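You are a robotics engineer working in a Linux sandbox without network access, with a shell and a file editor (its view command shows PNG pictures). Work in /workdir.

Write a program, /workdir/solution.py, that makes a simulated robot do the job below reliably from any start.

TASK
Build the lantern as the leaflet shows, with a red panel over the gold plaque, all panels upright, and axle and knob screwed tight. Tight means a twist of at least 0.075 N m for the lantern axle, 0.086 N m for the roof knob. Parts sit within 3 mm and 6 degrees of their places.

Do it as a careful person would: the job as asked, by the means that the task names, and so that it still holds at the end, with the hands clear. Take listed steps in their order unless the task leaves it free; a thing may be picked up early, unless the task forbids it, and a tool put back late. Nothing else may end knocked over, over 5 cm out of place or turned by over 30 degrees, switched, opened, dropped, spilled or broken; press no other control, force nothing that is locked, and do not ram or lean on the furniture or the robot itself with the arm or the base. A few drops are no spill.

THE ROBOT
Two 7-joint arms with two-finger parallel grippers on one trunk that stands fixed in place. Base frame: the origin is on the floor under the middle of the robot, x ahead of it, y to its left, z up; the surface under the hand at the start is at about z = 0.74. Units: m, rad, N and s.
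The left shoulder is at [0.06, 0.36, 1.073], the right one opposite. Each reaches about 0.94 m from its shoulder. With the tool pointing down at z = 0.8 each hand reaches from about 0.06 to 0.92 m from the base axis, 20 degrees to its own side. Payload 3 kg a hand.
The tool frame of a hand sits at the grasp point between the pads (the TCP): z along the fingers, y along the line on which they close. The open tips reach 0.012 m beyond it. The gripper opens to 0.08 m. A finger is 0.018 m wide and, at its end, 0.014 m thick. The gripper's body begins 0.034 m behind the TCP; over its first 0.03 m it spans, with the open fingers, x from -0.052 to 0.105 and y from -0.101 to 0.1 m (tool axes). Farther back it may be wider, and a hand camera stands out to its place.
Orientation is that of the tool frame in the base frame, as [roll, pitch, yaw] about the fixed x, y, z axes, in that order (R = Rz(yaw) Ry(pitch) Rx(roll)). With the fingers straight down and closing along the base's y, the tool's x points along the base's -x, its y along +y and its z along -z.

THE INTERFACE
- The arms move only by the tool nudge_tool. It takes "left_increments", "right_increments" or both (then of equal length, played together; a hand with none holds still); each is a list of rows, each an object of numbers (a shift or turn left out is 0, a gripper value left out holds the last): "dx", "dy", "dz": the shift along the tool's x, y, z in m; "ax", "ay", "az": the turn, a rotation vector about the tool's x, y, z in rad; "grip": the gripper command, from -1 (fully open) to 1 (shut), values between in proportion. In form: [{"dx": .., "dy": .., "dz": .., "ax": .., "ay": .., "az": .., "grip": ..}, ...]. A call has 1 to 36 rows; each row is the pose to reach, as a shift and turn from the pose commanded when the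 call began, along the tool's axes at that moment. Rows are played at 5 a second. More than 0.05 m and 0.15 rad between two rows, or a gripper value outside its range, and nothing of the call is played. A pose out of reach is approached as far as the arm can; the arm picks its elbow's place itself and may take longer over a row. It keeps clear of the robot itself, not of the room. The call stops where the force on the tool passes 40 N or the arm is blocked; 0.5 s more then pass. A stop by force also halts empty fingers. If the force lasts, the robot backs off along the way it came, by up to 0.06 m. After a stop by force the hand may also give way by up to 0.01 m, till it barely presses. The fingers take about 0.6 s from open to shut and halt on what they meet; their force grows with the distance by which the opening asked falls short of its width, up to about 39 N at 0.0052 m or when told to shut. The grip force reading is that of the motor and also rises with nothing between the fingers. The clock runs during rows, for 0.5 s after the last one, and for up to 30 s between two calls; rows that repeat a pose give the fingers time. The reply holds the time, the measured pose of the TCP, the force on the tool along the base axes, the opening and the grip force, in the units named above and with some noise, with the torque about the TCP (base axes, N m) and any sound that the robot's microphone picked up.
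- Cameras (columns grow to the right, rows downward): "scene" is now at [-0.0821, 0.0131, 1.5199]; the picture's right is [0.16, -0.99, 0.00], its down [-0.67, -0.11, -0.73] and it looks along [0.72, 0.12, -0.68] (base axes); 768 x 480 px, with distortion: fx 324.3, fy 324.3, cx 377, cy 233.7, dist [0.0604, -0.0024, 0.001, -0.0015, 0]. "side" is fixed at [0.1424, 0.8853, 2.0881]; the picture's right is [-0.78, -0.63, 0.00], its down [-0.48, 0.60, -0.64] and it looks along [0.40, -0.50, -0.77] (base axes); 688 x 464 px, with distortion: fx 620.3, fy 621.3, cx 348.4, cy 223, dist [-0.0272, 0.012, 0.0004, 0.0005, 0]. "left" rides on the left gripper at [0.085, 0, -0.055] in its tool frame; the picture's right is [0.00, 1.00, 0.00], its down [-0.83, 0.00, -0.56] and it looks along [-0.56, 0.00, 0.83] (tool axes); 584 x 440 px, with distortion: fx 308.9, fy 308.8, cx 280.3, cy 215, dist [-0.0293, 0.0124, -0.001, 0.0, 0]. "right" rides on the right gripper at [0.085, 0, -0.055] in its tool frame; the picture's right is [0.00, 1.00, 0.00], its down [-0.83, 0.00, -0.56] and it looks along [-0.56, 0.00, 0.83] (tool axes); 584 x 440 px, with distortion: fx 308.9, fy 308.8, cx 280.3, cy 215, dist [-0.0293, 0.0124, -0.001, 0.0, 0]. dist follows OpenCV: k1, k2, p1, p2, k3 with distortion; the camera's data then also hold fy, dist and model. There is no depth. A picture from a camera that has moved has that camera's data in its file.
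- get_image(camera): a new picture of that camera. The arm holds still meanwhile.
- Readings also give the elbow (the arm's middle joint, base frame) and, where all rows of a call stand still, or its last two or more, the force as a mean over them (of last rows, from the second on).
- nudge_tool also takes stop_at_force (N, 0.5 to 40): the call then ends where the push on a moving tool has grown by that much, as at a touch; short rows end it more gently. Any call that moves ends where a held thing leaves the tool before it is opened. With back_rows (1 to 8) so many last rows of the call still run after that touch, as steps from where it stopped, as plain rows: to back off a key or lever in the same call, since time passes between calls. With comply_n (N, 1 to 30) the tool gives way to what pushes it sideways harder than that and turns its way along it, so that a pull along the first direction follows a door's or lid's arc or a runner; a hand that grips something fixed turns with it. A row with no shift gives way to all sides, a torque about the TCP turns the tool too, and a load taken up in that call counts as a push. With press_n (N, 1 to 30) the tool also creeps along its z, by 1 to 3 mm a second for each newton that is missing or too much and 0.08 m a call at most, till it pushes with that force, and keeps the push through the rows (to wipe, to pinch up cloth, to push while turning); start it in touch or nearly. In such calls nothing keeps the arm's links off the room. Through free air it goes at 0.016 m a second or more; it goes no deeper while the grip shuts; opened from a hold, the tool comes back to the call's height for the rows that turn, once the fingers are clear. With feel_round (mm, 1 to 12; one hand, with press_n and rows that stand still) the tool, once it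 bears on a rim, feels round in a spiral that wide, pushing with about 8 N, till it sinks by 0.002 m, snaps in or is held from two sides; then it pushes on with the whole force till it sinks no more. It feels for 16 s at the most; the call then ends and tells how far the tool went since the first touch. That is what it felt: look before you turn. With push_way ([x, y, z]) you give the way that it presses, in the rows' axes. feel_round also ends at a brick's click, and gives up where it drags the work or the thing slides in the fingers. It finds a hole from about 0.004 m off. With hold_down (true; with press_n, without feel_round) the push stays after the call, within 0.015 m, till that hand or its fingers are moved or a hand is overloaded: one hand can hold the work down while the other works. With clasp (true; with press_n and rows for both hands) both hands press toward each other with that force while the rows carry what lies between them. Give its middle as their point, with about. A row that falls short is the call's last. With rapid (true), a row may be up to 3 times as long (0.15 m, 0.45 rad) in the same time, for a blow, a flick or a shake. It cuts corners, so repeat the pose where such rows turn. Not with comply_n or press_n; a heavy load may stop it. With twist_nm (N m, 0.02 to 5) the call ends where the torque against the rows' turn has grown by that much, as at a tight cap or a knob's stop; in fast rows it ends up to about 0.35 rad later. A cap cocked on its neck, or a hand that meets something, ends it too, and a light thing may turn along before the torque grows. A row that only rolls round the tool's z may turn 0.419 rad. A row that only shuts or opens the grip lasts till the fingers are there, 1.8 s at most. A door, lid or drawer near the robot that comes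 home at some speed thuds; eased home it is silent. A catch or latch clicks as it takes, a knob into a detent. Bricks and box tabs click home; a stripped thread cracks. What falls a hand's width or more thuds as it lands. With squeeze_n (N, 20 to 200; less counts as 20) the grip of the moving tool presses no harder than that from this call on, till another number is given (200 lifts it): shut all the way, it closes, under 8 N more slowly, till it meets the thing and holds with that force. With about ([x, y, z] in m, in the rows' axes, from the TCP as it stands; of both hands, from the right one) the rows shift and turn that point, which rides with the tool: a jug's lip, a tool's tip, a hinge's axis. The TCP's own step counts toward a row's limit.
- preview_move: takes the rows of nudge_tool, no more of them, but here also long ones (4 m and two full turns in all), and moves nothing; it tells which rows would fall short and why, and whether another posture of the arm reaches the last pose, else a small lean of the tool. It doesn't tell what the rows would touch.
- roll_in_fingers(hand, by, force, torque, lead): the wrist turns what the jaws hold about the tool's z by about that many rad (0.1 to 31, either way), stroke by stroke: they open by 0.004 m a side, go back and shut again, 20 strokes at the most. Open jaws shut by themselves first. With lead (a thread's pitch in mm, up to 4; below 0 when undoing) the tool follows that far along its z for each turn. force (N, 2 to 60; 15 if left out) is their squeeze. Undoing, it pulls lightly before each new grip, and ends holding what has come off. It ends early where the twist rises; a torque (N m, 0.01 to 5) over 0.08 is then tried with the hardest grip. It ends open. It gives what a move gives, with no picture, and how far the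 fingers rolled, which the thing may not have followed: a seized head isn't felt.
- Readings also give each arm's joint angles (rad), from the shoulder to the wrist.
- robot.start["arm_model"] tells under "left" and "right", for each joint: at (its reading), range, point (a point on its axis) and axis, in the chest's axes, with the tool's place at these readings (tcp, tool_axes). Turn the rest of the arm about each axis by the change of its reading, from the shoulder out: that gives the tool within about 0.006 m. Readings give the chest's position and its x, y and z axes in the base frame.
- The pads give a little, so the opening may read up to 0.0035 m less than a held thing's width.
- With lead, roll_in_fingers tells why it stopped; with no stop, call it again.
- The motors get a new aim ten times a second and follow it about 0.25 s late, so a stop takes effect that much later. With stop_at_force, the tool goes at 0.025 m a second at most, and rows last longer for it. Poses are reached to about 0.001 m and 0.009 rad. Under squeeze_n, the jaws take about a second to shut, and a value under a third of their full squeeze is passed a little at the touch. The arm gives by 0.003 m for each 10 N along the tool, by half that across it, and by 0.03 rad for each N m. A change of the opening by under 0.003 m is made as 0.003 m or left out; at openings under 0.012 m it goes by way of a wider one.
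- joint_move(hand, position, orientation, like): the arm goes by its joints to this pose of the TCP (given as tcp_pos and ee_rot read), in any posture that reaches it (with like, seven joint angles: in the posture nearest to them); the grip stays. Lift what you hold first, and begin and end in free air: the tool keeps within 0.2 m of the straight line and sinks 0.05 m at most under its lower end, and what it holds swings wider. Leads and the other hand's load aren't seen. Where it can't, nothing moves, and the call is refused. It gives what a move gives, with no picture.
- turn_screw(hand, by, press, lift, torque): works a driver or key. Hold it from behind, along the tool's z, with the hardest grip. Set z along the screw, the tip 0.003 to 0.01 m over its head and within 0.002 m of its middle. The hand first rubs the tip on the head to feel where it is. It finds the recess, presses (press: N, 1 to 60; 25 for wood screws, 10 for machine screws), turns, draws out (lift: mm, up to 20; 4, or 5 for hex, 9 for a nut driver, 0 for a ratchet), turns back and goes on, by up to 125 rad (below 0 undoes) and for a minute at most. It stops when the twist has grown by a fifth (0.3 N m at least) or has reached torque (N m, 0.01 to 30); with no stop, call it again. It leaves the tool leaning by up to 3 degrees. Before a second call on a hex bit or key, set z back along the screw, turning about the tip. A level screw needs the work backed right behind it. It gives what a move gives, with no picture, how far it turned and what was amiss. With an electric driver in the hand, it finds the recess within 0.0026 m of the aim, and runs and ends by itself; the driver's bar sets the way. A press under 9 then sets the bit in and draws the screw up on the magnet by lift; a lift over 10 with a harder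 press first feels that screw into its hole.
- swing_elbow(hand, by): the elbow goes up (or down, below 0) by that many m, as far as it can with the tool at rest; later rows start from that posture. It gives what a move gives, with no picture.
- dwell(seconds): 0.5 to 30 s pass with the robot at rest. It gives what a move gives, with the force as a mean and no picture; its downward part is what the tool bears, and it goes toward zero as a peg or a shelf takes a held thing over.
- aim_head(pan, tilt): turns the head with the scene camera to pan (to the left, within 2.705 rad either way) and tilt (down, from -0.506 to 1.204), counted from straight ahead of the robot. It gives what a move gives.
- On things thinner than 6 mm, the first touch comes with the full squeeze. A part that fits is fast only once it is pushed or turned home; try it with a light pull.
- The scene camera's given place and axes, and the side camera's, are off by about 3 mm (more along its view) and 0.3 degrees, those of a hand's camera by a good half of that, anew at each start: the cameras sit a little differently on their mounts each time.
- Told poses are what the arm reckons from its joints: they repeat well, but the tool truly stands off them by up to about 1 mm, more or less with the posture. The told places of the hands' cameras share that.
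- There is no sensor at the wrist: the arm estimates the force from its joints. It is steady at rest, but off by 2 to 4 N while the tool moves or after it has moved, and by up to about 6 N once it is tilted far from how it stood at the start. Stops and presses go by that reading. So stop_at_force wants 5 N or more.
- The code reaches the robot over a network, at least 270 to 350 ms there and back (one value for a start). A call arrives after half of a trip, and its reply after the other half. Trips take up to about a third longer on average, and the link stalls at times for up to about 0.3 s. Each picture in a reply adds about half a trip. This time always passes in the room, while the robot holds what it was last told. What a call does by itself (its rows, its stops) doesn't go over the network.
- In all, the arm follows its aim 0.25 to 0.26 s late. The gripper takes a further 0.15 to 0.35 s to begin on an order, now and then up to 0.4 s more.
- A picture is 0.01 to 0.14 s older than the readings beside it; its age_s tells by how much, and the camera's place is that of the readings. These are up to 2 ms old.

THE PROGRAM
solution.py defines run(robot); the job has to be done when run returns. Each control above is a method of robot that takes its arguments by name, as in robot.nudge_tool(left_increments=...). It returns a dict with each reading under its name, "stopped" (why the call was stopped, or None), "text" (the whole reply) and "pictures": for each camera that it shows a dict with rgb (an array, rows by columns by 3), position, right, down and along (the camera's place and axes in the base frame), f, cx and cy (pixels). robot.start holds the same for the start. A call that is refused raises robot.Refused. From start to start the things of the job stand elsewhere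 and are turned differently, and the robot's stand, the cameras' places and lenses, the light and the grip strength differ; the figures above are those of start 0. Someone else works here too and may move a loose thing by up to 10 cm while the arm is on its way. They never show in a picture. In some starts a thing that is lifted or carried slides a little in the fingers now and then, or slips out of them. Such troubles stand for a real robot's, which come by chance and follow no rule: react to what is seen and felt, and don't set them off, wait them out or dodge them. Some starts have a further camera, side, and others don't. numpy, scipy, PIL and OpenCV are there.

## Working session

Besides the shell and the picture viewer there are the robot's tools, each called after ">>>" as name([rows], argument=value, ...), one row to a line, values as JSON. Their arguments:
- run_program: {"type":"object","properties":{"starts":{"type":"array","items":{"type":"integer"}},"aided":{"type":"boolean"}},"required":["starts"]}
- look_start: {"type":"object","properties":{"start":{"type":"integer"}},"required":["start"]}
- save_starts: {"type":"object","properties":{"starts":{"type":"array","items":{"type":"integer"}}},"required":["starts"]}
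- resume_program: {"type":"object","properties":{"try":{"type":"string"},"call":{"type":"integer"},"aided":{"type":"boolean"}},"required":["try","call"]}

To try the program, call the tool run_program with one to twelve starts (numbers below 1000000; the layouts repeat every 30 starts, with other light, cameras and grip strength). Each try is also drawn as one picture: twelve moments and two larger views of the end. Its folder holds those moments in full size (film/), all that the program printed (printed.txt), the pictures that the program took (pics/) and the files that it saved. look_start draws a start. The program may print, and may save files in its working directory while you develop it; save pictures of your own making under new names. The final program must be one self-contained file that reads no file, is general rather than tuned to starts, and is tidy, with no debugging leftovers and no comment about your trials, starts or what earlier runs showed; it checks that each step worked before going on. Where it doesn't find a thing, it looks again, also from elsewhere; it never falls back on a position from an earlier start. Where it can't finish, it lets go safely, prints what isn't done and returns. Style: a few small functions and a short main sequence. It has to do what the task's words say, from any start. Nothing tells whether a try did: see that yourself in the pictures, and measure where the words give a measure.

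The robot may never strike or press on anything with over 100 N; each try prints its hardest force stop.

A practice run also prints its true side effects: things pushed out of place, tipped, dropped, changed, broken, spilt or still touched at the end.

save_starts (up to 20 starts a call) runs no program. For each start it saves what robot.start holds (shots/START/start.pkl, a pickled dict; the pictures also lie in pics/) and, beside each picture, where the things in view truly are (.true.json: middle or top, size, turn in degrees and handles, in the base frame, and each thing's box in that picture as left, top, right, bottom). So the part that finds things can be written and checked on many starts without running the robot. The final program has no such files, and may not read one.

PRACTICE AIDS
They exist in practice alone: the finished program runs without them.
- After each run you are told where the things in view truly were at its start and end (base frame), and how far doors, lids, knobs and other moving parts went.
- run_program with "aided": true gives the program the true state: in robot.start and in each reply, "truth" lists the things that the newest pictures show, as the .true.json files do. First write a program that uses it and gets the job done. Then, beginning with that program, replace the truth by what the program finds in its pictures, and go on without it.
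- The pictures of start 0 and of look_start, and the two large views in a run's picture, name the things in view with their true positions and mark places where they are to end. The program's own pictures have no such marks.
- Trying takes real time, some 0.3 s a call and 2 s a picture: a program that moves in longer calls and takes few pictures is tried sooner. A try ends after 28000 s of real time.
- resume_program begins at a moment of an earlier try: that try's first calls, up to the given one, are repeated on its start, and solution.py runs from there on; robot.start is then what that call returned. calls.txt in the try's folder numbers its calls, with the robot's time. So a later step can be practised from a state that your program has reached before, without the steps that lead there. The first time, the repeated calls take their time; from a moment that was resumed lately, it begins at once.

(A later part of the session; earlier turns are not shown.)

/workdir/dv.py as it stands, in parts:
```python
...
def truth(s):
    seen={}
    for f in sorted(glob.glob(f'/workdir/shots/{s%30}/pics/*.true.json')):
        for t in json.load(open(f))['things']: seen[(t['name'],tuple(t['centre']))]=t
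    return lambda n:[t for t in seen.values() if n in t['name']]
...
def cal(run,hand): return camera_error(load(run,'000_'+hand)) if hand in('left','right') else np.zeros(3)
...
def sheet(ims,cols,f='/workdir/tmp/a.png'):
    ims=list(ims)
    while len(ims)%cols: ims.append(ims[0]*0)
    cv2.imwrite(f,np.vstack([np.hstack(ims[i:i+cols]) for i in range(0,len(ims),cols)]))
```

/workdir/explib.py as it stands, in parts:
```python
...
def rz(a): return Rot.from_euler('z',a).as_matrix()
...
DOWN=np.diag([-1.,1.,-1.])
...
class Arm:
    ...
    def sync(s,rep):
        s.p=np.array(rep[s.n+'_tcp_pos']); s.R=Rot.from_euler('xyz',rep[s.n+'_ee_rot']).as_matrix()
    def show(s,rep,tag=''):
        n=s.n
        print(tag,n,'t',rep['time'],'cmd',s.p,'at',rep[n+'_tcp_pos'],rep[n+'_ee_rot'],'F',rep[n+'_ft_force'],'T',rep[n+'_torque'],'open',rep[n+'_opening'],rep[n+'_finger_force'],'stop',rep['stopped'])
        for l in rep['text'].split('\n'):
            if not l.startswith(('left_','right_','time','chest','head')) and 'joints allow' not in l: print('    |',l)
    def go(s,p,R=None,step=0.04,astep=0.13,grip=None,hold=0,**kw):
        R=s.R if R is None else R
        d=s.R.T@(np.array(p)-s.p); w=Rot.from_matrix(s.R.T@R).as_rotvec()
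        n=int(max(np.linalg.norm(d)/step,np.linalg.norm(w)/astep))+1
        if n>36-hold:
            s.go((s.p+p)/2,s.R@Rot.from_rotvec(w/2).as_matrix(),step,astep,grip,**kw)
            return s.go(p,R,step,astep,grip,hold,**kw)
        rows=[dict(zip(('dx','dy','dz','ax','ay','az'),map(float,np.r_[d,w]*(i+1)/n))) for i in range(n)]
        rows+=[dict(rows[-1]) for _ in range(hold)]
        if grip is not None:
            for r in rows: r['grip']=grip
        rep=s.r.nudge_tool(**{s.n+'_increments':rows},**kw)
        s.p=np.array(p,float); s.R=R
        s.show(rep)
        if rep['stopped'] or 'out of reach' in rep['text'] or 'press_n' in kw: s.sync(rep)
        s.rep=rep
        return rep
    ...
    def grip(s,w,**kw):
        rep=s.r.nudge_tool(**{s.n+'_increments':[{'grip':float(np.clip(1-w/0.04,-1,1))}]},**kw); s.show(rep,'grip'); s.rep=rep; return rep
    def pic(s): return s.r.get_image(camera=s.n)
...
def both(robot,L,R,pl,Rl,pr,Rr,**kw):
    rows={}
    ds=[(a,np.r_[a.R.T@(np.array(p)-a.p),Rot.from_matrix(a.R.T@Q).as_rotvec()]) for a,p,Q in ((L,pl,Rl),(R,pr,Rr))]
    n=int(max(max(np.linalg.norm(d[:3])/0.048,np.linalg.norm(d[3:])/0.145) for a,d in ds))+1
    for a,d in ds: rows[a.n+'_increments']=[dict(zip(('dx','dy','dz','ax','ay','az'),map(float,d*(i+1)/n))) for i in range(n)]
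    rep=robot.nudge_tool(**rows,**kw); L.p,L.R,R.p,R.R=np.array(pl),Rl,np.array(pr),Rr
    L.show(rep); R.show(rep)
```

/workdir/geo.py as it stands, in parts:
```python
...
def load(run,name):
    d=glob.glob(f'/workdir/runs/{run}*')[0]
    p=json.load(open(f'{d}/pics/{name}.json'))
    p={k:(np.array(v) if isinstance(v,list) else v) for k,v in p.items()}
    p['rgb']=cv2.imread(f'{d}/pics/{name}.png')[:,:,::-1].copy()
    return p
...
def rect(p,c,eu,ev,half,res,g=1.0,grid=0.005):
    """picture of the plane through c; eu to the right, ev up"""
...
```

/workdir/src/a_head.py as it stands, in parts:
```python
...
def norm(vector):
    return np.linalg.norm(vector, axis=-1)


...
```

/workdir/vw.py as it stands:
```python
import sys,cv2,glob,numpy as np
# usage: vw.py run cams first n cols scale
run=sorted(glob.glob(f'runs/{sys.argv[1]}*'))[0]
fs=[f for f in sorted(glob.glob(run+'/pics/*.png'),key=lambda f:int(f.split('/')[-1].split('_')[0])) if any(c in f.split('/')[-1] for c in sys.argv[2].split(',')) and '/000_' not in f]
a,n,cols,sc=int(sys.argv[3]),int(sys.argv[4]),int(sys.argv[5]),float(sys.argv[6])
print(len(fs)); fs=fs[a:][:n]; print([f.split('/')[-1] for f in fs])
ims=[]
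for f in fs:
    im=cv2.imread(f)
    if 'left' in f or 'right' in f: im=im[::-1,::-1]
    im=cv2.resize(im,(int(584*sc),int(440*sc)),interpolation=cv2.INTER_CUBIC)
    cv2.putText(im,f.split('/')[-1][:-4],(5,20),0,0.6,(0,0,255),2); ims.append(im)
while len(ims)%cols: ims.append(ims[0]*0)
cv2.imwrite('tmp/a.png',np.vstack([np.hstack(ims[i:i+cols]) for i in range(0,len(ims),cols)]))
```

View /workdir/tmp/a.png

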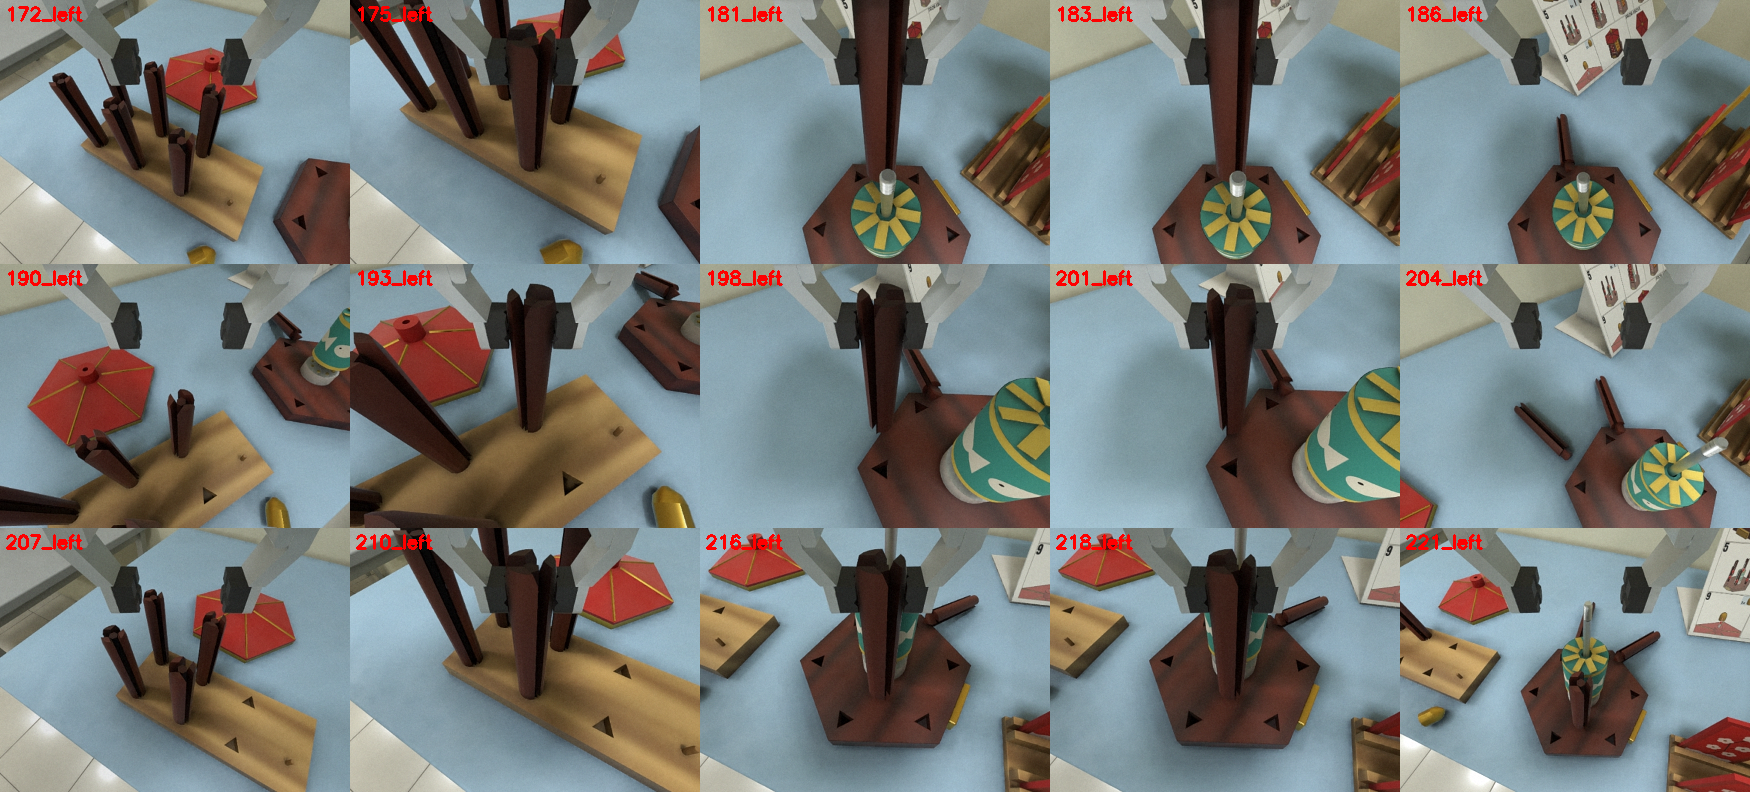

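```bash
cd /workdir && sed -i 's/1\.04\]/1.10]/g' e.py && sed -i "s/and 'joints allow' not in l/and 'joints allow' not in l and 'stops so far' not in l/" explib.py && python3 - <<'EOF'
s=open('/workdir/explib.py').read()
s=s.replace("""        if rep['stopped'] or 'out of reach' in rep['text'] or 'press_n' in kw: s.sync(rep)""","""        if 'row\\'s line' in rep['text']:
            u=(s.p-p0)/np.linalg.norm(s.p-p0); s.p=p0+u*((np.array(rep[s.n+'_tcp_pos'])-p0)@u)
        elif rep['stopped'] or 'out of reach' in rep['text'] or 'press_n' in kw: s.sync(rep)""")
s=s.replace("        s.p=np.array(p,float); s.R=R\n","        p0=s.p; s.p=np.array(p,float); s.R=R\n")
open('/workdir/explib.py','w').write(s)
EOF
cat explib.py e.py > solution.py
```

```text
(no output)
```

>>> resume_program(try="014_start4", call=143, aided=true)

```text
start 4: the program ran to its end; ended at 396 s after 97 calls; force stops 0; side effects: none; picture: runs/016_start4/film.png
truly, at the start (base frame, m): lantern base middle [0.632, 0.022, 0.759], turned 0.0 degrees; ring lamp middle [0.775, -0.132, 0.75], turned -168.0 degrees; carp drum middle [0.731, -0.318, 0.775], turned 178.0 degrees; grooved post middle [0.562, 0.405, 0.817], turned 0.0 degrees; grooved post middle [0.562, 0.33, 0.817], turned 0.0 degrees; grooved post middle [0.562, 0.255, 0.817], turned 0.0 degrees; grooved post middle [0.628, 0.405, 0.817], turned 0.0 degrees; grooved post middle [0.628, 0.33, 0.817], turned 0.0 degrees; grooved post middle [0.628, 0.255, 0.817], turned 0.0 degrees; red silk panel middle [0.499, -0.233, 0.809], turned -87.0 degrees; yellow silk panel middle [0.504, -0.343, 0.809], turned -87.0 degrees; red silk panel middle [0.55, -0.23, 0.809], turned -87.0 degrees; yellow silk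 panel middle [0.556, -0.34, 0.809], turned -87.0 degrees; red silk panel middle [0.602, -0.228, 0.809], turned -87.0 degrees; yellow silk panel middle [0.603, -0.338, 0.809], turned -87.0 degrees; lantern roof middle [0.809, 0.328, 0.767], turned 24.0 degrees
truly, at the end (base frame, m): lantern base middle [0.629, 0.02, 0.759], turned -9.0 degrees; ring lamp middle [0.63, 0.024, 0.774], turned -164.0 degrees; carp drum middle [0.629, 0.024, 0.839], turned 178.0 degrees; grooved post middle [0.683, 0.091, 0.819], turned 51.0 degrees; grooved post middle [0.576, -0.041, 0.82], turned -9.0 degrees; grooved post middle [0.66, -0.054, 0.82], turned -69.0 degrees; grooved post middle [0.599, 0.104, 0.819], turned -9.0 degrees; grooved post middle [0.545, 0.038, 0.819], turned -69.0 degrees; grooved post middle [0.714, 0.011, 0.819], turned -9.0 degrees; red silk panel middle [0.499, -0.233, 0.809], turned -87.0 degrees; yellow silk panel middle [0.504, -0.343, 0.809], turned -87.0 degrees; red silk panel middle [0.55, -0.23, 0.809], turned -87.0 degrees; yellow silk panel middle [0.556, -0.34, 0.809], turned -87.0 degrees; red silk panel middle [0.602, -0.228, 0.809], turned -87.0 degrees; yellow silk panel middle [0.603, -0.338, 0.809], turned -87.0 degrees; lantern roof middle [0.809, 0.328, 0.767], turned 24.0 degrees
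ommanded pose now lies on the row's line, as far along as the tool got
grip left t 369.4 cmd [0.6821 0.0899 0.8779] at [0.6834, 0.0913, 0.8779] [3.141, 0.005, -2.772] F [1.2, 0.3, 1.0] T [-0.11, 0.18, 0.26] open 0.0444 0.0 stop None
 left t 371.0 cmd [0.6821 0.0899 1.    ] at [0.6828, 0.0903, 1.0003] [3.141, 0.005, -2.772] F [0.4, 0.3, 0.5] T [-0.1, 0.07, 0.03] open 0.0444 0.0 stop None
post 2 -0.5235987755982983 -0.6805987755982983
 left t 374.1 cmd [0.628 0.405 0.96 ] at [0.6278, 0.4056, 0.961] [3.135, 0.002, 2.621] F [2.1, -0.1, 0.6] T [-0.18, 0.07, 0.12] open 0.0444 0.0 stop None
grip left t 375.1 cmd [0.628 0.405 0.96 ] at [0.6278, 0.4058, 0.9611] [3.135, 0.002, 2.621] F [2.1, 0.0, 0.6] T [-0.18, 0.07, 0.11] open 0.0444 0.1 stop None
 left t 377.3 cmd [0.628 0.405 0.875] at [0.6286, 0.4056, 0.8751] [3.138, -0.002, 2.621] F [1.6, 0.8, -0.6] T [-0.26, 0.24, 0.09] open 0.0444 0.0 stop None
grip left t 379.5 cmd [0.628 0.405 0.875] at [0.6286, 0.4056, 0.8754] [3.138, -0.002, 2.621] F [1.5, 0.9, -0.4] T [-0.29, 0.21, 0.09] open 0.0234 18.8 stop None
 left t 381.3 cmd [0.628 0.405 0.9  ] at [0.6286, 0.4058, 0.9004] [3.138, -0.002, 2.621] F [1.7, -0.8, -0.8] T [-0.12, 0.24, 0.05] open 0.0234 20.0 stop None
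 left t 383.4 cmd [0.628 0.405 1.1  ] at [0.6277, 0.4055, 1.1006] [3.138, -0.002, 2.621] F [0.9, 1.0, -1.1] T [-0.23, 0.09, -0.03] open 0.0234 19.7 stop None
 left t 385.9 cmd [0.5981 0.1032 1.1   ] at [0.5988, 0.103, 1.0998] [3.136, -0.002, 2.461] F [1.9, 0.9, -0.6] T [-0.19, 0.3, 0.07] open 0.0234 19.7 stop None
 left t 388.4 cmd [0.5981 0.1032 0.9   ] at [0.5994, 0.104, 0.8999] [3.136, -0.002, 2.461] F [1.2, -0.2, -0.3] T [-0.15, 0.29, 0.15] open 0.0234 19.9 stop None
 left t 391.5 cmd [0.5981 0.1032 0.872 ] at [0.5998, 0.1037, 0.8776] [3.136, -0.002, 2.461] F [0.5, 1.4, 1.1] T [-0.24, 0.1, 0.18] open 0.0234 20.0 stop stopped in row 8 (left hand): the force on the tool changed by as much as was asked; the commanded pose now lies on the row's line, as far along as the tool got
    | stopped in row 8 (left hand): the force on the tool changed by as much as was asked; the commanded pose now lies on the row's line, as far along as the tool got
grip left t 393.4 cmd [0.5981 0.1032 0.8776] at [0.5998, 0.1037, 0.8776] [3.136, -0.002, 2.461] F [0.4, 1.5, 1.0] T [-0.24, 0.14, 0.2] open 0.0444 0.0 stop None
 left t 395.1 cmd [0.5981 0.1032 1.    ] at [0.5991, 0.104, 0.999] [3.138, -0.002, 2.461] F [-0.7, 0.3, 2.7] T [-0.17, -0.17, 0.05] open 0.0444 0.0 stop None
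```

```bash
cd /workdir && grep  'changed by' runs/016_start4/printed.txt | grep -v '^    |'| cut -c1-170; tail -1 runs/016_start4/calls.txt; python3 vw.py 016 left 0 30 5 0.6
```

```text
 left t 269.8 cmd [ 0.6591 -0.0556  0.872 ] at [0.6608, -0.0552, 0.8767] [3.138, -0.003, 2.468] F [0.5, 0.1, -0.1] T [-0.17, 0.05, 0.09] open 0.0234 19.2 stop stopped in 
 left t 293.6 cmd [0.7126 0.0105 0.872 ] at [0.7143, 0.0113, 0.8776] [3.138, 0.0, 2.461] F [1.8, 1.1, 0.4] T [-0.32, 0.12, 0.09] open 0.0234 19.6 stop stopped in row 8 (l
 left t 318.2 cmd [ 0.5751 -0.0423  0.872 ] at [0.5768, -0.0414, 0.8774] [-3.14, 0.002, -2.774] F [1.8, 1.2, 1.1] T [-0.23, 0.11, 0.04] open 0.0234 19.5 stop stopped in r
 left t 342.9 cmd [0.5446 0.0371 0.872 ] at [0.5462, 0.0373, 0.8785] [3.14, 0.002, 2.468] F [1.3, 0.4, 2.7] T [0.0, 0.1, 0.09] open 0.0234 19.1 stop stopped in row 8 (lef
 left t 367.4 cmd [0.6821 0.0899 0.872 ] at [0.6834, 0.0914, 0.8779] [3.141, 0.004, -2.772] F [1.2, 0.3, 1.0] T [-0.1, 0.15, 0.26] open 0.0234 19.5 stop stopped in row 8 
 left t 391.5 cmd [0.5981 0.1032 0.872 ] at [0.5998, 0.1037, 0.8776] [3.136, -0.002, 2.461] F [0.5, 1.4, 1.1] T [-0.24, 0.1, 0.18] open 0.0234 20.0 stop stopped in row 8 
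240 395.4 s get_image
30
['173_left.png', '176_left.png', '182_left.png', '184_left.png', '187_left.png', '191_left.png', '194_left.png', '199_left.png', '202_left.png', '205_left.png', '208_left.png', '211_left.png', '217_left.png', '219_left.png', '222_left.png', '226_left.png', '229_left.png', '234_left.png', '236_left.png', '240_left.png', '243_left.png', '246_left.png', '252_left.png', '254_left.png', '257_left.png', '260_left.png', '263_left.png', '269_left.png', '271_left.png', '274_left.png']
```

View /workdir/tmp/a.png

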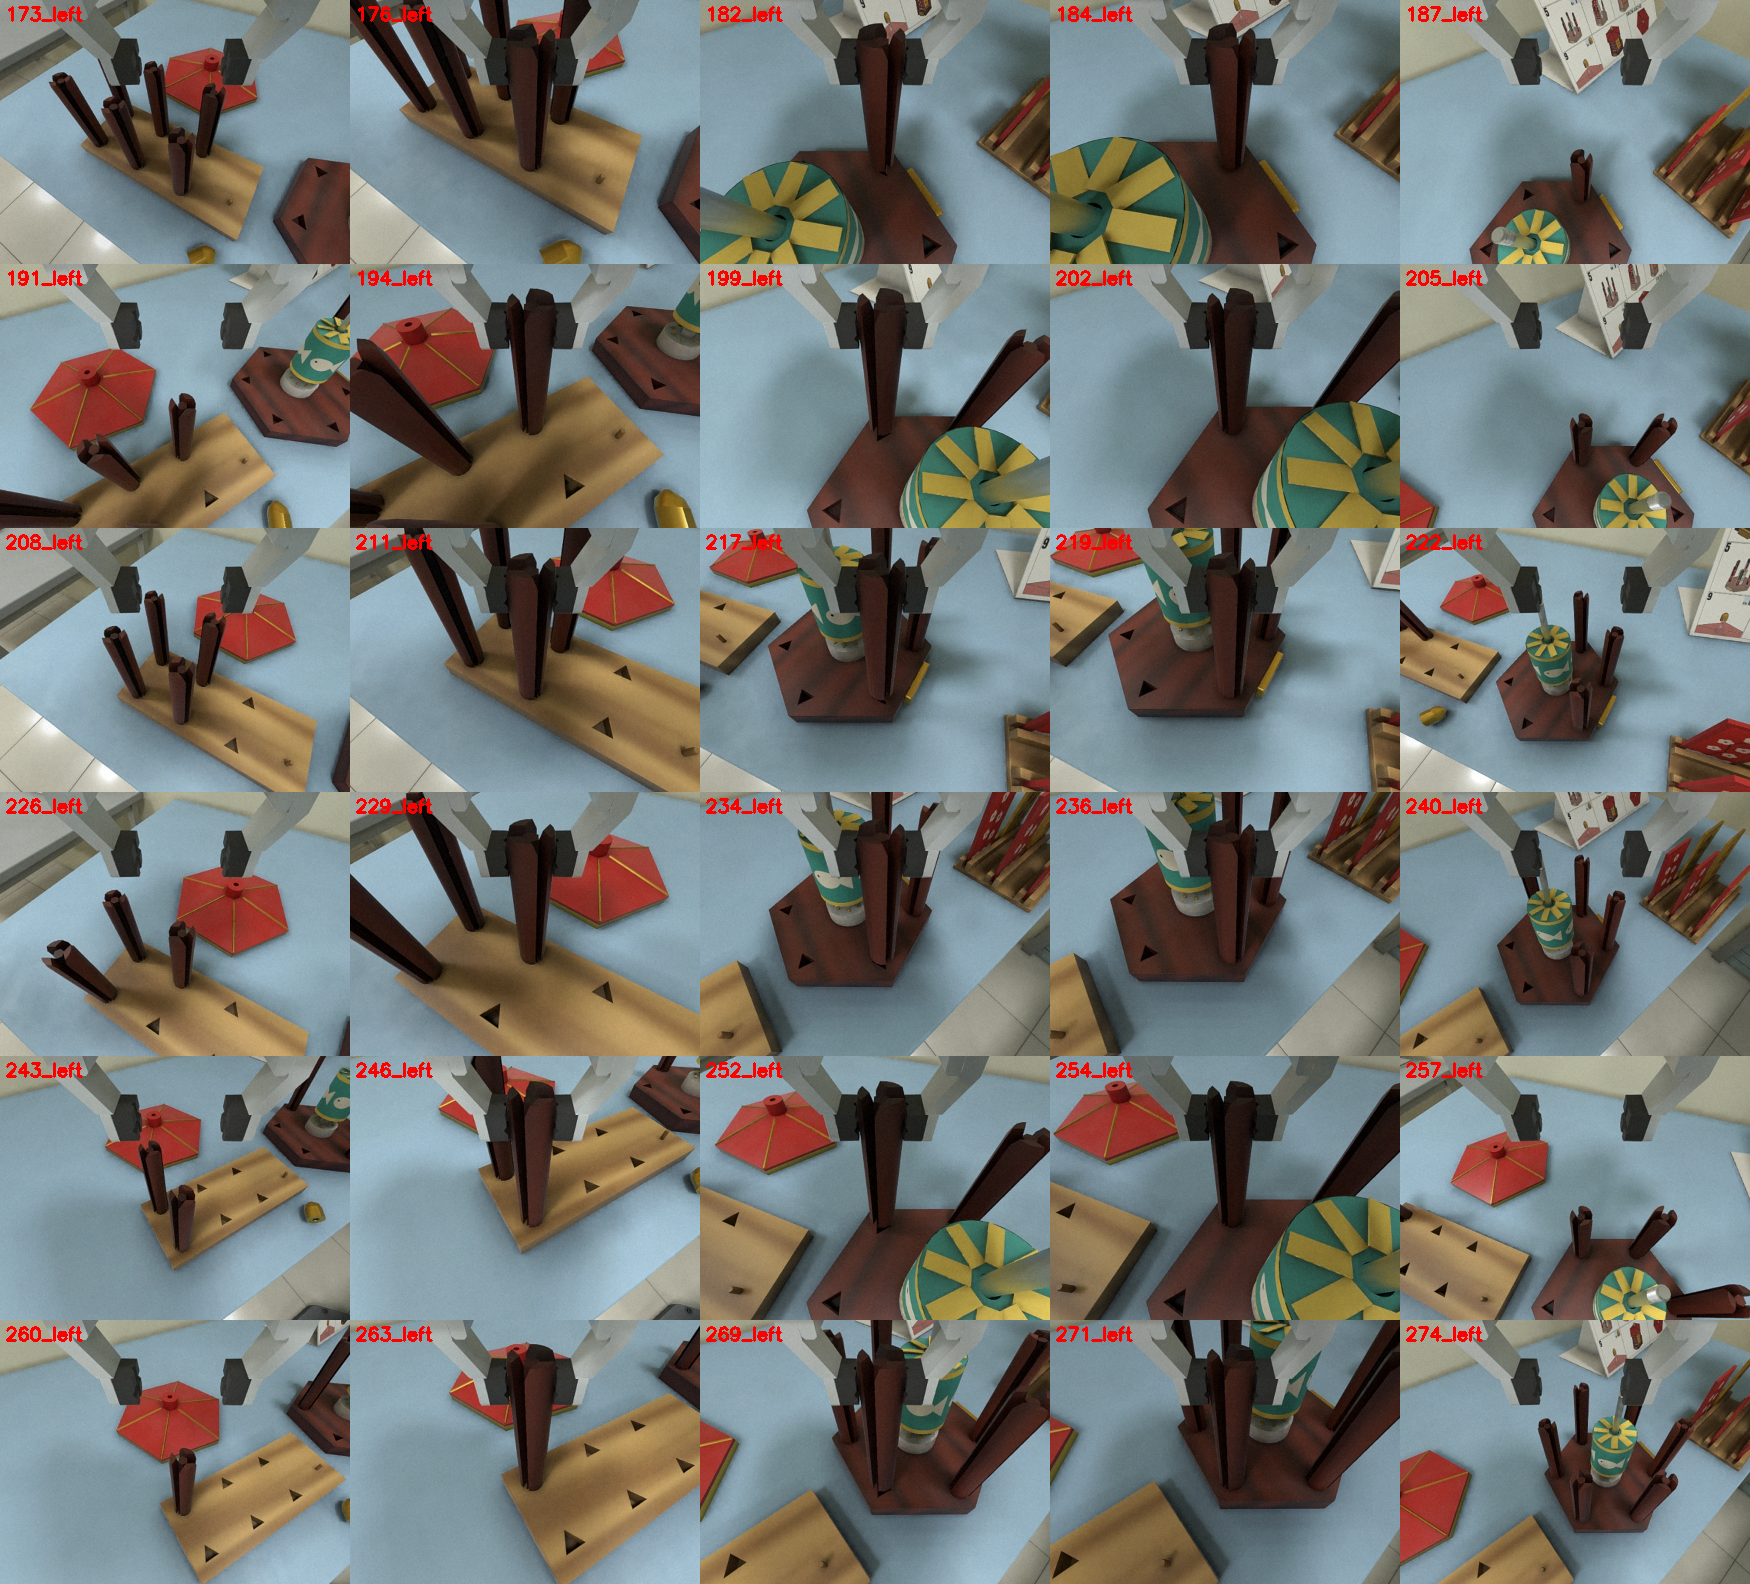

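```bash
cd /workdir && cat >> explib.py <<'EOF'
def hd(a): return np.array([np.cos(a),np.sin(a),0])
def wrap(a,p=2*np.pi): return (a+p/2)%p-p/2
def yawto(A,p,yaw,y0):
    n=int(abs(yaw-y0)/2.5)+1; p0=A.p.copy()
    for i in range(n): A.go(p0+(np.array(p)-p0)*(i+1)/n,rz(y0+(yaw-y0)*(i+1)/n)@DOWN,step=0.048,astep=0.145,hold=1)
    return yaw
EOF
cat > e.py <<'EOF'
B=np.array([0.6295,0.0248,0]); BY=-0.157
def run(robot):
    L=Arm(robot,'left'); R=Arm(robot,'right')
    both(robot,L,R,[0.55,0.4,1.05],DOWN,[0.55,-0.23,1.0],DOWN)
    pans=[(0.499,-0.233),(0.55,-0.23),(0.602,-0.228),(0.504,-0.343),(0.556,-0.34),(0.603,-0.338)]
    y=0
    for k,p in zip([4,0,2,1,3,5],pans):
        a=BY+k*np.pi/3+np.pi/6
        y1=np.radians(93)
        y2=1.2+wrap(a+np.pi/2-1.2,np.pi)
        print('panel',k,y1,y2)
        y=yawto(R,[*p,0.95],y1,y); R.grip(0.03); R.pic()
        R.go([*p,0.861],hold=1); R.grip(0,squeeze_n=20); R.pic()
        R.go([*p,0.89],step=0.015); R.go([*p,1.09])
        s=B+0.0736*hd(a)
        y=yawto(R,s+[0,0,1.09],y2,y)
        R.go(s+[0,0,1.01],hold=2); R.sync(R.rep); R.go(s+[0,0,1.01],rz(y)@DOWN,hold=2); R.pic()
        R.go(s+[0,0,0.921],step=0.005,stop_at_force=7); R.pic()
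        if R.p[2]>0.95: return
        R.grip(0.025); R.go(s+[0,0,1.0]); R.pic()
EOF
cat explib.py e.py > solution.py
```

```text
(no output)
```

>>> resume_program(try="016_start4", call=240, aided=true)

```text
start 4: the program ran to its end; ended at 572 s after 103 calls; force stops 0; side effects: none; picture: runs/017_start4/film.png
truly, at the start (base frame, m): lantern base middle [0.632, 0.022, 0.759], turned 0.0 degrees; ring lamp middle [0.775, -0.132, 0.75], turned -168.0 degrees; carp drum middle [0.731, -0.318, 0.775], turned 178.0 degrees; grooved post middle [0.562, 0.405, 0.817], turned 0.0 degrees; grooved post middle [0.562, 0.33, 0.817], turned 0.0 degrees; grooved post middle [0.562, 0.255, 0.817], turned 0.0 degrees; grooved post middle [0.628, 0.405, 0.817], turned 0.0 degrees; grooved post middle [0.628, 0.33, 0.817], turned 0.0 degrees; grooved post middle [0.628, 0.255, 0.817], turned 0.0 degrees; red silk panel middle [0.499, -0.233, 0.809], turned -87.0 degrees; yellow silk panel middle [0.504, -0.343, 0.809], turned -87.0 degrees; red silk panel middle [0.55, -0.23, 0.809], turned -87.0 degrees; yellow silk panel middle [0.556, -0.34, 0.809], turned -87.0 degrees; red silk panel middle [0.602, -0.228, 0.809], turned -87.0 degrees; yellow silk panel middle [0.603, -0.338, 0.809], turned -87.0 degrees; lantern roof middle [0.809, 0.328, 0.767], turned 24.0 degrees
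truly, at the end (base frame, m): lantern base middle [0.629, 0.02, 0.759], turned -9.0 degrees; ring lamp middle [0.63, 0.024, 0.774], turned -164.0 degrees; carp drum middle [0.629, 0.024, 0.839], turned 178.0 degrees; grooved post middle [0.683, 0.091, 0.819], turned 51.0 degrees; grooved post middle [0.576, -0.042, 0.819], turned -9.0 degrees; grooved post middle [0.66, -0.054, 0.819], turned -68.0 degrees; grooved post middle [0.599, 0.104, 0.819], turned -9.0 degrees; grooved post middle [0.546, 0.038, 0.819], turned -69.0 degrees; grooved post middle [0.713, 0.012, 0.819], turned -9.0 degrees; red silk panel middle [0.617, -0.049, 0.825], turned 172.0 degrees; yellow silk panel middle [0.642, 0.097, 0.825], turned 171.0 degrees; red silk panel middle [0.698, 0.052, 0.825], turned -69.0 degrees; yellow silk panel middle [0.56, -0.001, 0.825], turned -69.0 degrees; red silk panel middle [0.573, 0.071, 0.825], turned -129.0 degrees; yellow silk panel middle [0.686, -0.022, 0.825], turned -129.0 degrees; lantern roof middle [0.809, 0.328, 0.767], turned 24.0 degrees
607, -0.0023, 0.9212] [-3.138, -0.003, -1.201] F [-1.0, -0.1, 0.1] T [-0.14, -0.18, 0.06] open 0.0049 19.4 stop None
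grip right t 542.3 cmd [ 0.5608 -0.0016  0.921 ] at [0.5608, -0.0025, 0.9208] [-3.138, -0.003, -1.201] F [-0.9, -0.1, 0.2] T [-0.15, -0.21, 0.04] open 0.0248 0.0 stop None
 right t 543.5 cmd [ 0.5608 -0.0016  1.    ] at [0.5611, -0.0022, 1.0] [-3.138, -0.003, -1.201] F [-0.1, -0.3, 0.2] T [-0.11, -0.09, 0.03] open 0.0248 0.1 stop None
panel 5 1.6231562043547265 0.890197551196598
 right t 546.8 cmd [ 0.603 -0.338  0.95 ] at [0.6034, -0.3383, 0.9511] [-3.141, -0.002, -1.515] F [-0.2, 0.6, -0.1] T [-0.39, -0.02, 0.06] open 0.0248 0.0 stop None
grip right t 548.0 cmd [ 0.603 -0.338  0.95 ] at [0.6034, -0.3381, 0.9512] [-3.141, -0.002, -1.515] F [-0.2, 0.5, -0.1] T [-0.38, -0.01, 0.06] open 0.0301 0.0 stop None
 right t 550.3 cmd [ 0.603 -0.338  0.861] at [0.6037, -0.3386, 0.8626] [-3.141, -0.002, -1.513] F [-0.7, 0.6, -0.3] T [-0.28, -0.06, 0.05] open 0.0301 0.1 stop None
grip right t 553.3 cmd [ 0.603 -0.338  0.861] at [0.6039, -0.3387, 0.8627] [-3.14, -0.002, -1.515] F [-0.6, 0.7, -0.1] T [-0.29, -0.07, 0.06] open 0.0049 19.3 stop None
 right t 555.1 cmd [ 0.603 -0.338  0.89 ] at [0.6038, -0.3384, 0.8917] [-3.14, -0.002, -1.515] F [-0.8, 0.7, -0.8] T [-0.27, -0.22, 0.11] open 0.0049 19.3 stop None
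 right t 557.1 cmd [ 0.603 -0.338  1.09 ] at [0.6035, -0.3377, 1.0916] [-3.141, -0.002, -1.515] F [-0.3, 0.7, -0.4] T [-0.2, -0.03, 0.08] open 0.0049 19.5 stop None
 right t 559.7 cmd [ 0.6867 -0.0215  1.09  ] at [0.6857, -0.0205, 1.0904] [-3.135, 0.005, -2.252] F [-0.8, 0.3, -0.5] T [-0.22, -0.2, 0.12] open 0.0049 20.1 stop None
 right t 561.6 cmd [ 0.6867 -0.0215  1.01  ] at [0.6868, -0.0211, 1.0105] [-3.135, 0.002, -2.251] F [-0.7, 0.8, -1.3] T [-0.33, -0.19, 0.14] open 0.0049 19.3 stop None
 right t 563.0 cmd [ 0.6867 -0.0215  1.01  ] at [0.6868, -0.022, 1.0103] [3.141, -0.004, -2.251] F [-0.7, 1.1, -0.7] T [-0.34, -0.1, 0.13] open 0.0049 19.3 stop None
 right t 568.0 cmd [ 0.6867 -0.0215  0.921 ] at [0.6863, -0.0222, 0.9215] [3.141, -0.004, -2.251] F [-0.5, 1.2, -0.4] T [-0.3, -0.1, 0.16] open 0.0049 19.3 stop None
grip right t 569.9 cmd [ 0.6867 -0.0215  0.921 ] at [0.6863, -0.0224, 0.9212] [3.141, -0.004, -2.251] F [-0.5, 1.1, -0.4] T [-0.29, -0.1, 0.17] open 0.0248 0.2 stop None
 right t 571.1 cmd [ 0.6867 -0.0215  1.    ] at [0.6858, -0.0215, 1.0003] [3.141, -0.004, -2.251] F [-0.9, 0.6, -1.8] T [-0.28, -0.06, 0.1] open 0.0248 0.1 stop None
```

```bash
cd /workdir && grep '|' runs/017_start4/printed.txt; tail -1 runs/017_start4/calls.txt; python3 vw.py 017 right 0 30 5 0.6
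```

```text
343 571.5 s get_image
30
['280_right.png', '283_right.png', '290_right.png', '292_right.png', '295_right.png', '298_right.png', '302_right.png', '308_right.png', '310_right.png', '313_right.png', '316_right.png', '320_right.png', '326_right.png', '328_right.png', '331_right.png', '335_right.png', '338_right.png', '344_right.png', '346_right.png', '349_right.png', '353_right.png', '356_right.png', '362_right.png', '364_right.png', '367_right.png', '371_right.png', '374_right.png', '380_right.png', '382_right.png', '385_right.png']
```

View /workdir/tmp/a.png

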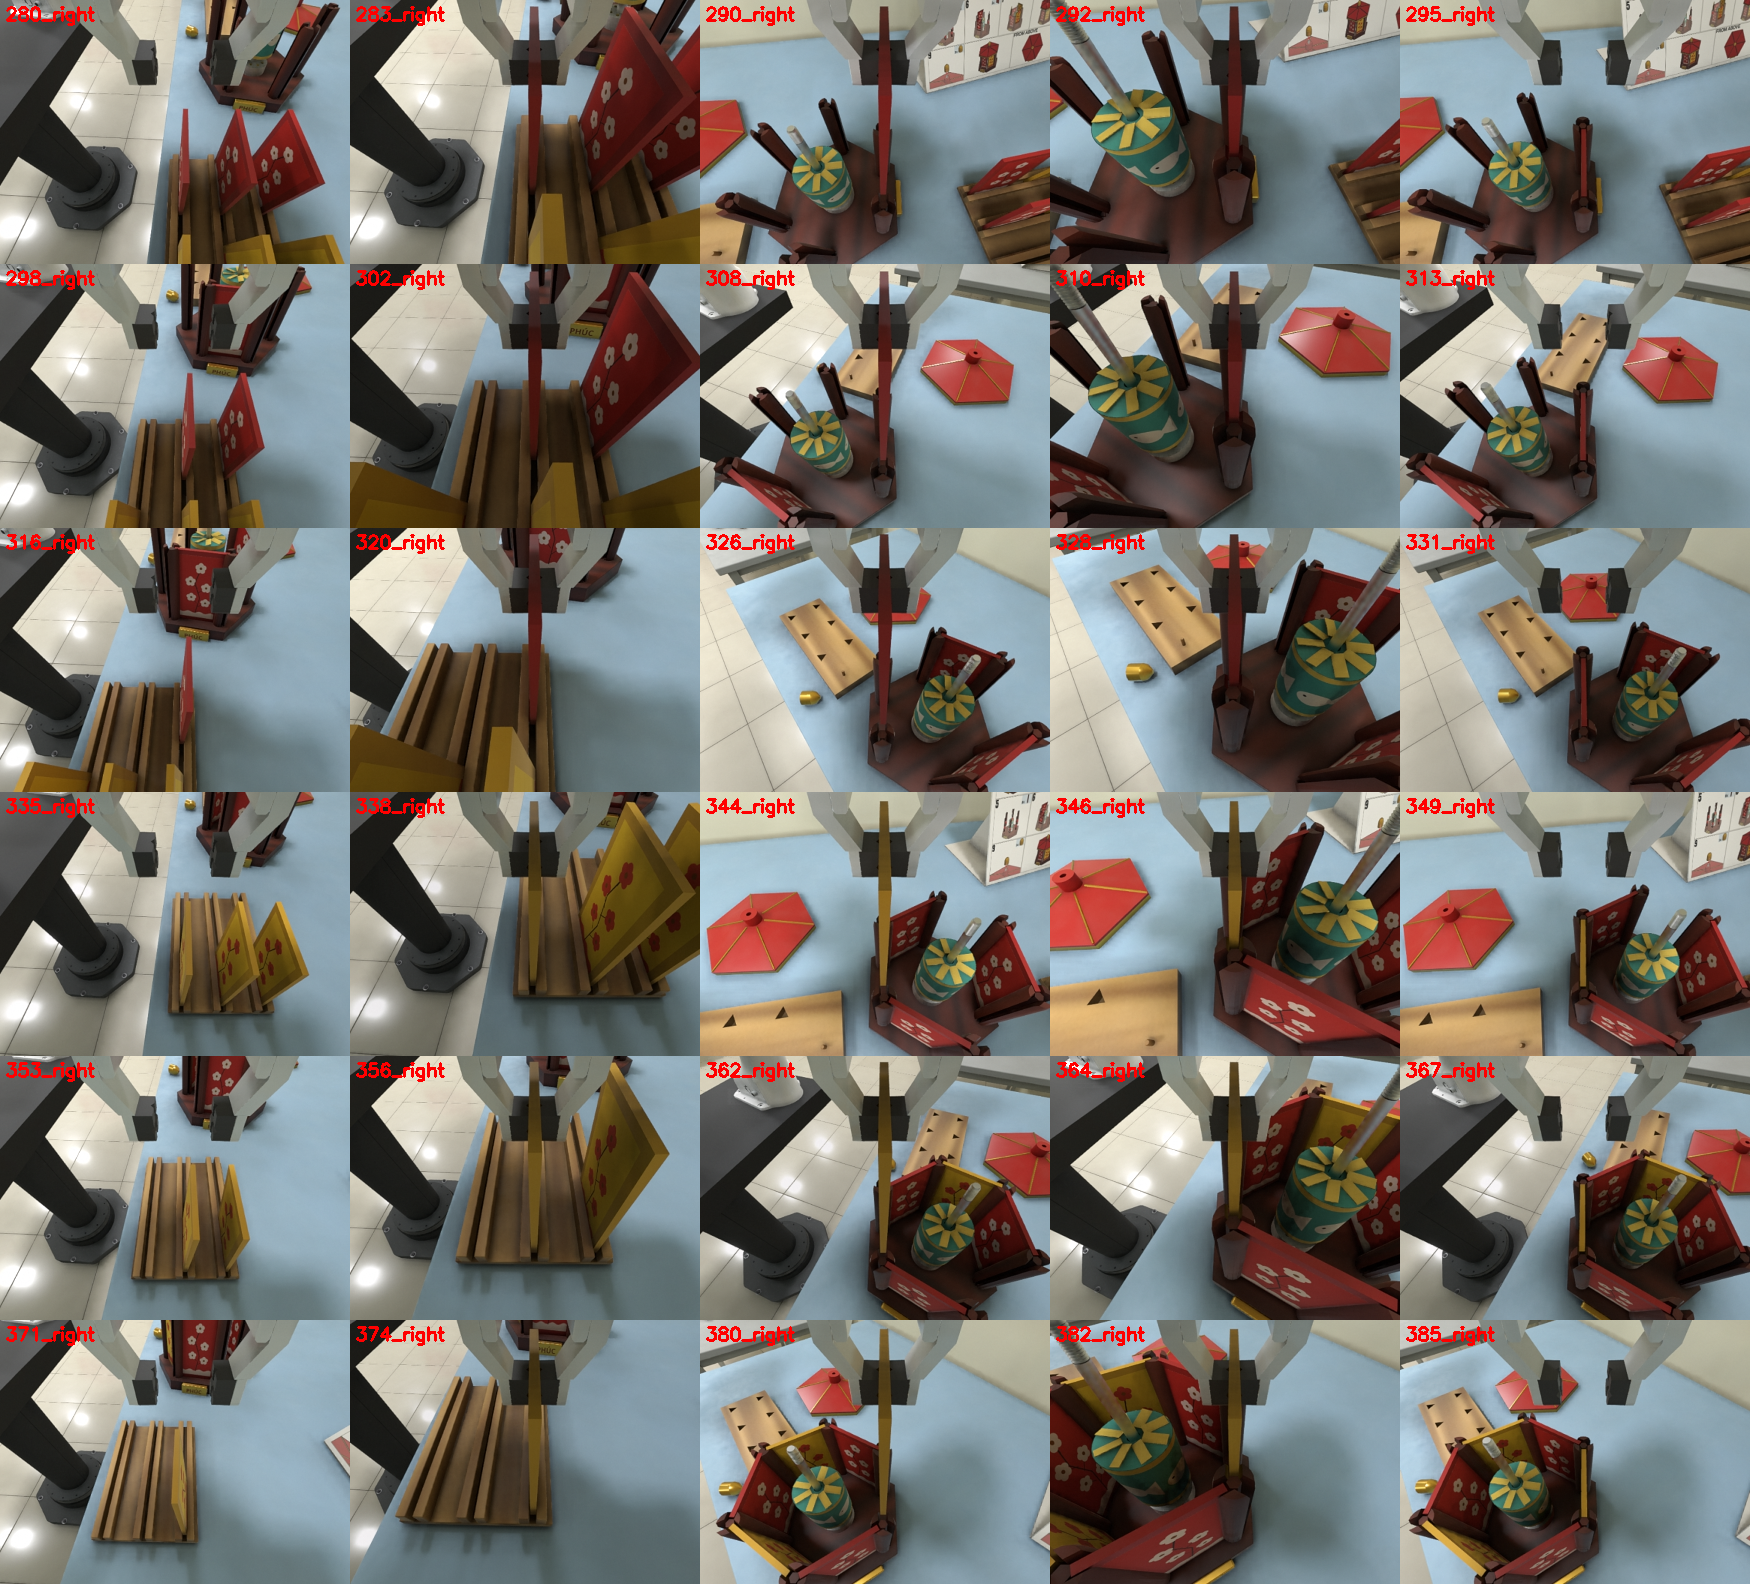

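```bash
cd /workdir
cat > tmp/t2.py <<'EOF'
exec(open('dv.py').read())
from geo import *
ims=[]
for r,n in [('005','018_left'),('005','021_left'),('005','005_left'),('005','009_left'),('010','002_left'),('017','328_right')]:
    p=load(r,n); h=n.split('_')[1]; p['position']=p['position']+np.array([p['right'],p['down'],p['along']]).T@cal('010',h)
    print(n,p['position'])
    ims.append(rect(p,[0.5,0.19,0.752],[0,-1,0],[1,0,0],0.03,0.0001,0.7))
sheet(ims,3)
EOF
python3 tmp/t2.py
python3 - <<'EOF'
exec(open('/workdir/dv.py').read())
for s in range(30):
    T=truth(s); b=np.array(T('base')[0]['centre']); r=np.array(T('roof')[0]['centre'])
    d=lambda p,sg:round(float(norm(np.array(p[:2])-[0.06,sg*0.36])),3)
    print(s,b[:2],d(b,1),d(b,-1),'roof',d(r,1),'lamp',[(np.array(t['centre'][:2]),min(d(t['centre'],1),d(t['centre'],-1))) for t in T('lamp')+T('drum')], 'post',max(d(t['centre'],1) for t in T('post')),'pan',max(d(t['centre'],-1) for t in T('panel')))
EOF
```

```text
018_left [0.4284 0.1886 0.8589]
021_left [0.4603 0.249  0.8594]
005_left [0.5629 0.2544 1.015 ]
009_left [0.5546 0.1892 1.0328]
002_left [0.4892 0.1893 1.0541]
328_right [0.5172 0.0049 0.9784]
0 [0.862 0.076] 0.851 0.913 roof 0.89 lamp [(array([0.609, 0.21 ]), 0.569), (array([0.669, 0.007]), 0.704)] post 0.684 pan 0.741
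1 [ 0.689 -0.036] 0.743 0.708 roof 0.851 lamp [(array([ 0.511, -0.324]), 0.452), (array([ 0.513, -0.026]), 0.563)] post 0.59 pan 0.691
2 [ 0.738 -0.052] 0.793 0.745 roof 0.822 lamp [(array([ 0.513, -0.254]), 0.465), (array([ 0.577, -0.139]), 0.562)] post 0.55 pan 0.636
3 [0.763 0.045] 0.77 0.811 roof 0.737 lamp [(array([0.52 , 0.074]), 0.542), (array([ 0.545, -0.133]), 0.535)] post 0.535 pan 0.749
4 [0.632 0.022] 0.664 0.688 roof 0.75 lamp [(array([ 0.775, -0.132]), 0.75), (array([ 0.731, -0.318]), 0.672)] post 0.578 pan 0.558
5 [0.75  0.134] 0.726 0.849 roof 0.8 lamp [(array([ 0.772, -0.116]), 0.753), (array([0.585, 0.071]), 0.599)] post 0.617 pan 0.687
6 [ 0.834 -0.072] 0.886 0.826 roof 0.829 lamp [(array([ 0.579, -0.009]), 0.627), (array([ 0.666, -0.035]), 0.688)] post 0.623 pan 0.776
7 [0.756 0.014] 0.777 0.79 roof 0.785 lamp [(array([ 0.545, -0.034]), 0.584), (array([ 0.77 , -0.178]), 0.733)] post 0.573 pan 0.622
8 [ 0.851 -0.081] 0.906 0.839 roof 0.788 lamp [(array([ 0.665, -0.077]), 0.668), (array([ 0.581, -0.074]), 0.594)] post 0.628 pan 0.692
9 [ 0.766 -0.077] 0.83 0.761 roof 0.776 lamp [(array([ 0.562, -0.071]), 0.579), (array([ 0.562, -0.22 ]), 0.521)] post 0.562 pan 0.693
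10 [0.79  0.015] 0.807 0.821 roof 0.798 lamp [(array([0.627, 0.119]), 0.616), (array([0.612, 0.028]), 0.644)] post 0.587 pan 0.742
11 [ 0.831 -0.043] 0.87 0.834 roof 0.825 lamp [(array([ 0.672, -0.159]), 0.644), (array([ 0.639, -0.033]), 0.665)] post 0.616 pan 0.714
12 [ 0.804 -0.029] 0.84 0.814 roof 0.838 lamp [(array([0.5  , 0.246]), 0.455), (array([ 0.615, -0.12 ]), 0.605)] post 0.596 pan 0.732
13 [0.807 0.041] 0.812 0.848 roof 0.821 lamp [(array([0.678, 0.262]), 0.626), (array([0.63 , 0.086]), 0.632)] post 0.541 pan 0.647
14 [ 0.86  -0.012] 0.882 0.872 roof 0.752 lamp [(array([ 0.654, -0.029]), 0.68), (array([ 0.562, -0.057]), 0.586)] post 0.585 pan 0.679
15 [0.739 0.043] 0.749 0.79 roof 0.848 lamp [(array([0.563, 0.019]), 0.608), (array([ 0.751, -0.153]), 0.721)] post 0.613 pan 0.626
16 [0.767 0.   ] 0.793 0.793 roof 0.861 lamp [(array([0.568, 0.066]), 0.587), (array([ 0.588, -0.022]), 0.627)] post 0.578 pan 0.757
17 [ 0.717 -0.104] 0.804 0.705 roof 0.823 lamp [(array([ 0.549, -0.089]), 0.559), (array([ 0.562, -0.189]), 0.53)] post 0.619 pan 0.587
18 [0.825 0.016] 0.839 0.852 roof 0.831 lamp [(array([ 0.665, -0.062]), 0.674), (array([ 0.542, -0.094]), 0.551)] post 0.657 pan 0.796
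19 [0.858 0.03 ] 0.864 0.888 roof 0.89 lamp [(array([0.659, 0.127]), 0.643), (array([0.657, 0.033]), 0.681)] post 0.701 pan 0.793
20 [ 0.752 -0.075] 0.817 0.748 roof 0.748 lamp [(array([ 0.538, -0.119]), 0.535), (array([ 0.846, -0.295]), 0.789)] post 0.584 pan 0.637
21 [0.672 0.003] 0.709 0.712 roof 0.84 lamp [(array([ 0.503, -0.068]), 0.531), (array([ 0.792, -0.185]), 0.753)] post 0.598 pan 0.593
22 [0.886 0.033] 0.888 0.915 roof 0.846 lamp [(array([0.667, 0.025]), 0.693), (array([ 0.64 , -0.047]), 0.659)] post 0.639 pan 0.757
23 [0.75  0.013] 0.772 0.784 roof 0.839 lamp [(array([0.493, 0.05 ]), 0.533), (array([ 0.547, -0.094]), 0.555)] post 0.533 pan 0.686
24 [ 0.729 -0.048] 0.784 0.738 roof 0.761 lamp [(array([0.527, 0.029]), 0.572), (array([ 0.547, -0.155]), 0.528)] post 0.572 pan 0.664
25 [0.745 0.028] 0.761 0.787 roof 0.79 lamp [(array([ 0.52 , -0.012]), 0.577), (array([ 0.687, -0.161]), 0.658)] post 0.625 pan 0.579
26 [ 0.785 -0.106] 0.862 0.768 roof 0.796 lamp [(array([ 0.541, -0.165]), 0.519), (array([ 0.548, -0.055]), 0.575)] post 0.558 pan 0.598
27 [0.806 0.16 ] 0.772 0.909 roof 0.819 lamp [(array([ 0.761, -0.002]), 0.787), (array([0.544, 0.022]), 0.59)] post 0.606 pan 0.724
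28 [0.764 0.001] 0.79 0.791 roof 0.801 lamp [(array([ 0.495, -0.237]), 0.452), (array([ 0.55 , -0.062]), 0.574)] post 0.557 pan 0.695
29 [0.763 0.074] 0.759 0.826 roof 0.8 lamp [(array([0.493, 0.342]), 0.433), (array([ 0.538, -0.055]), 0.567)] post 0.576 pan 0.785
```

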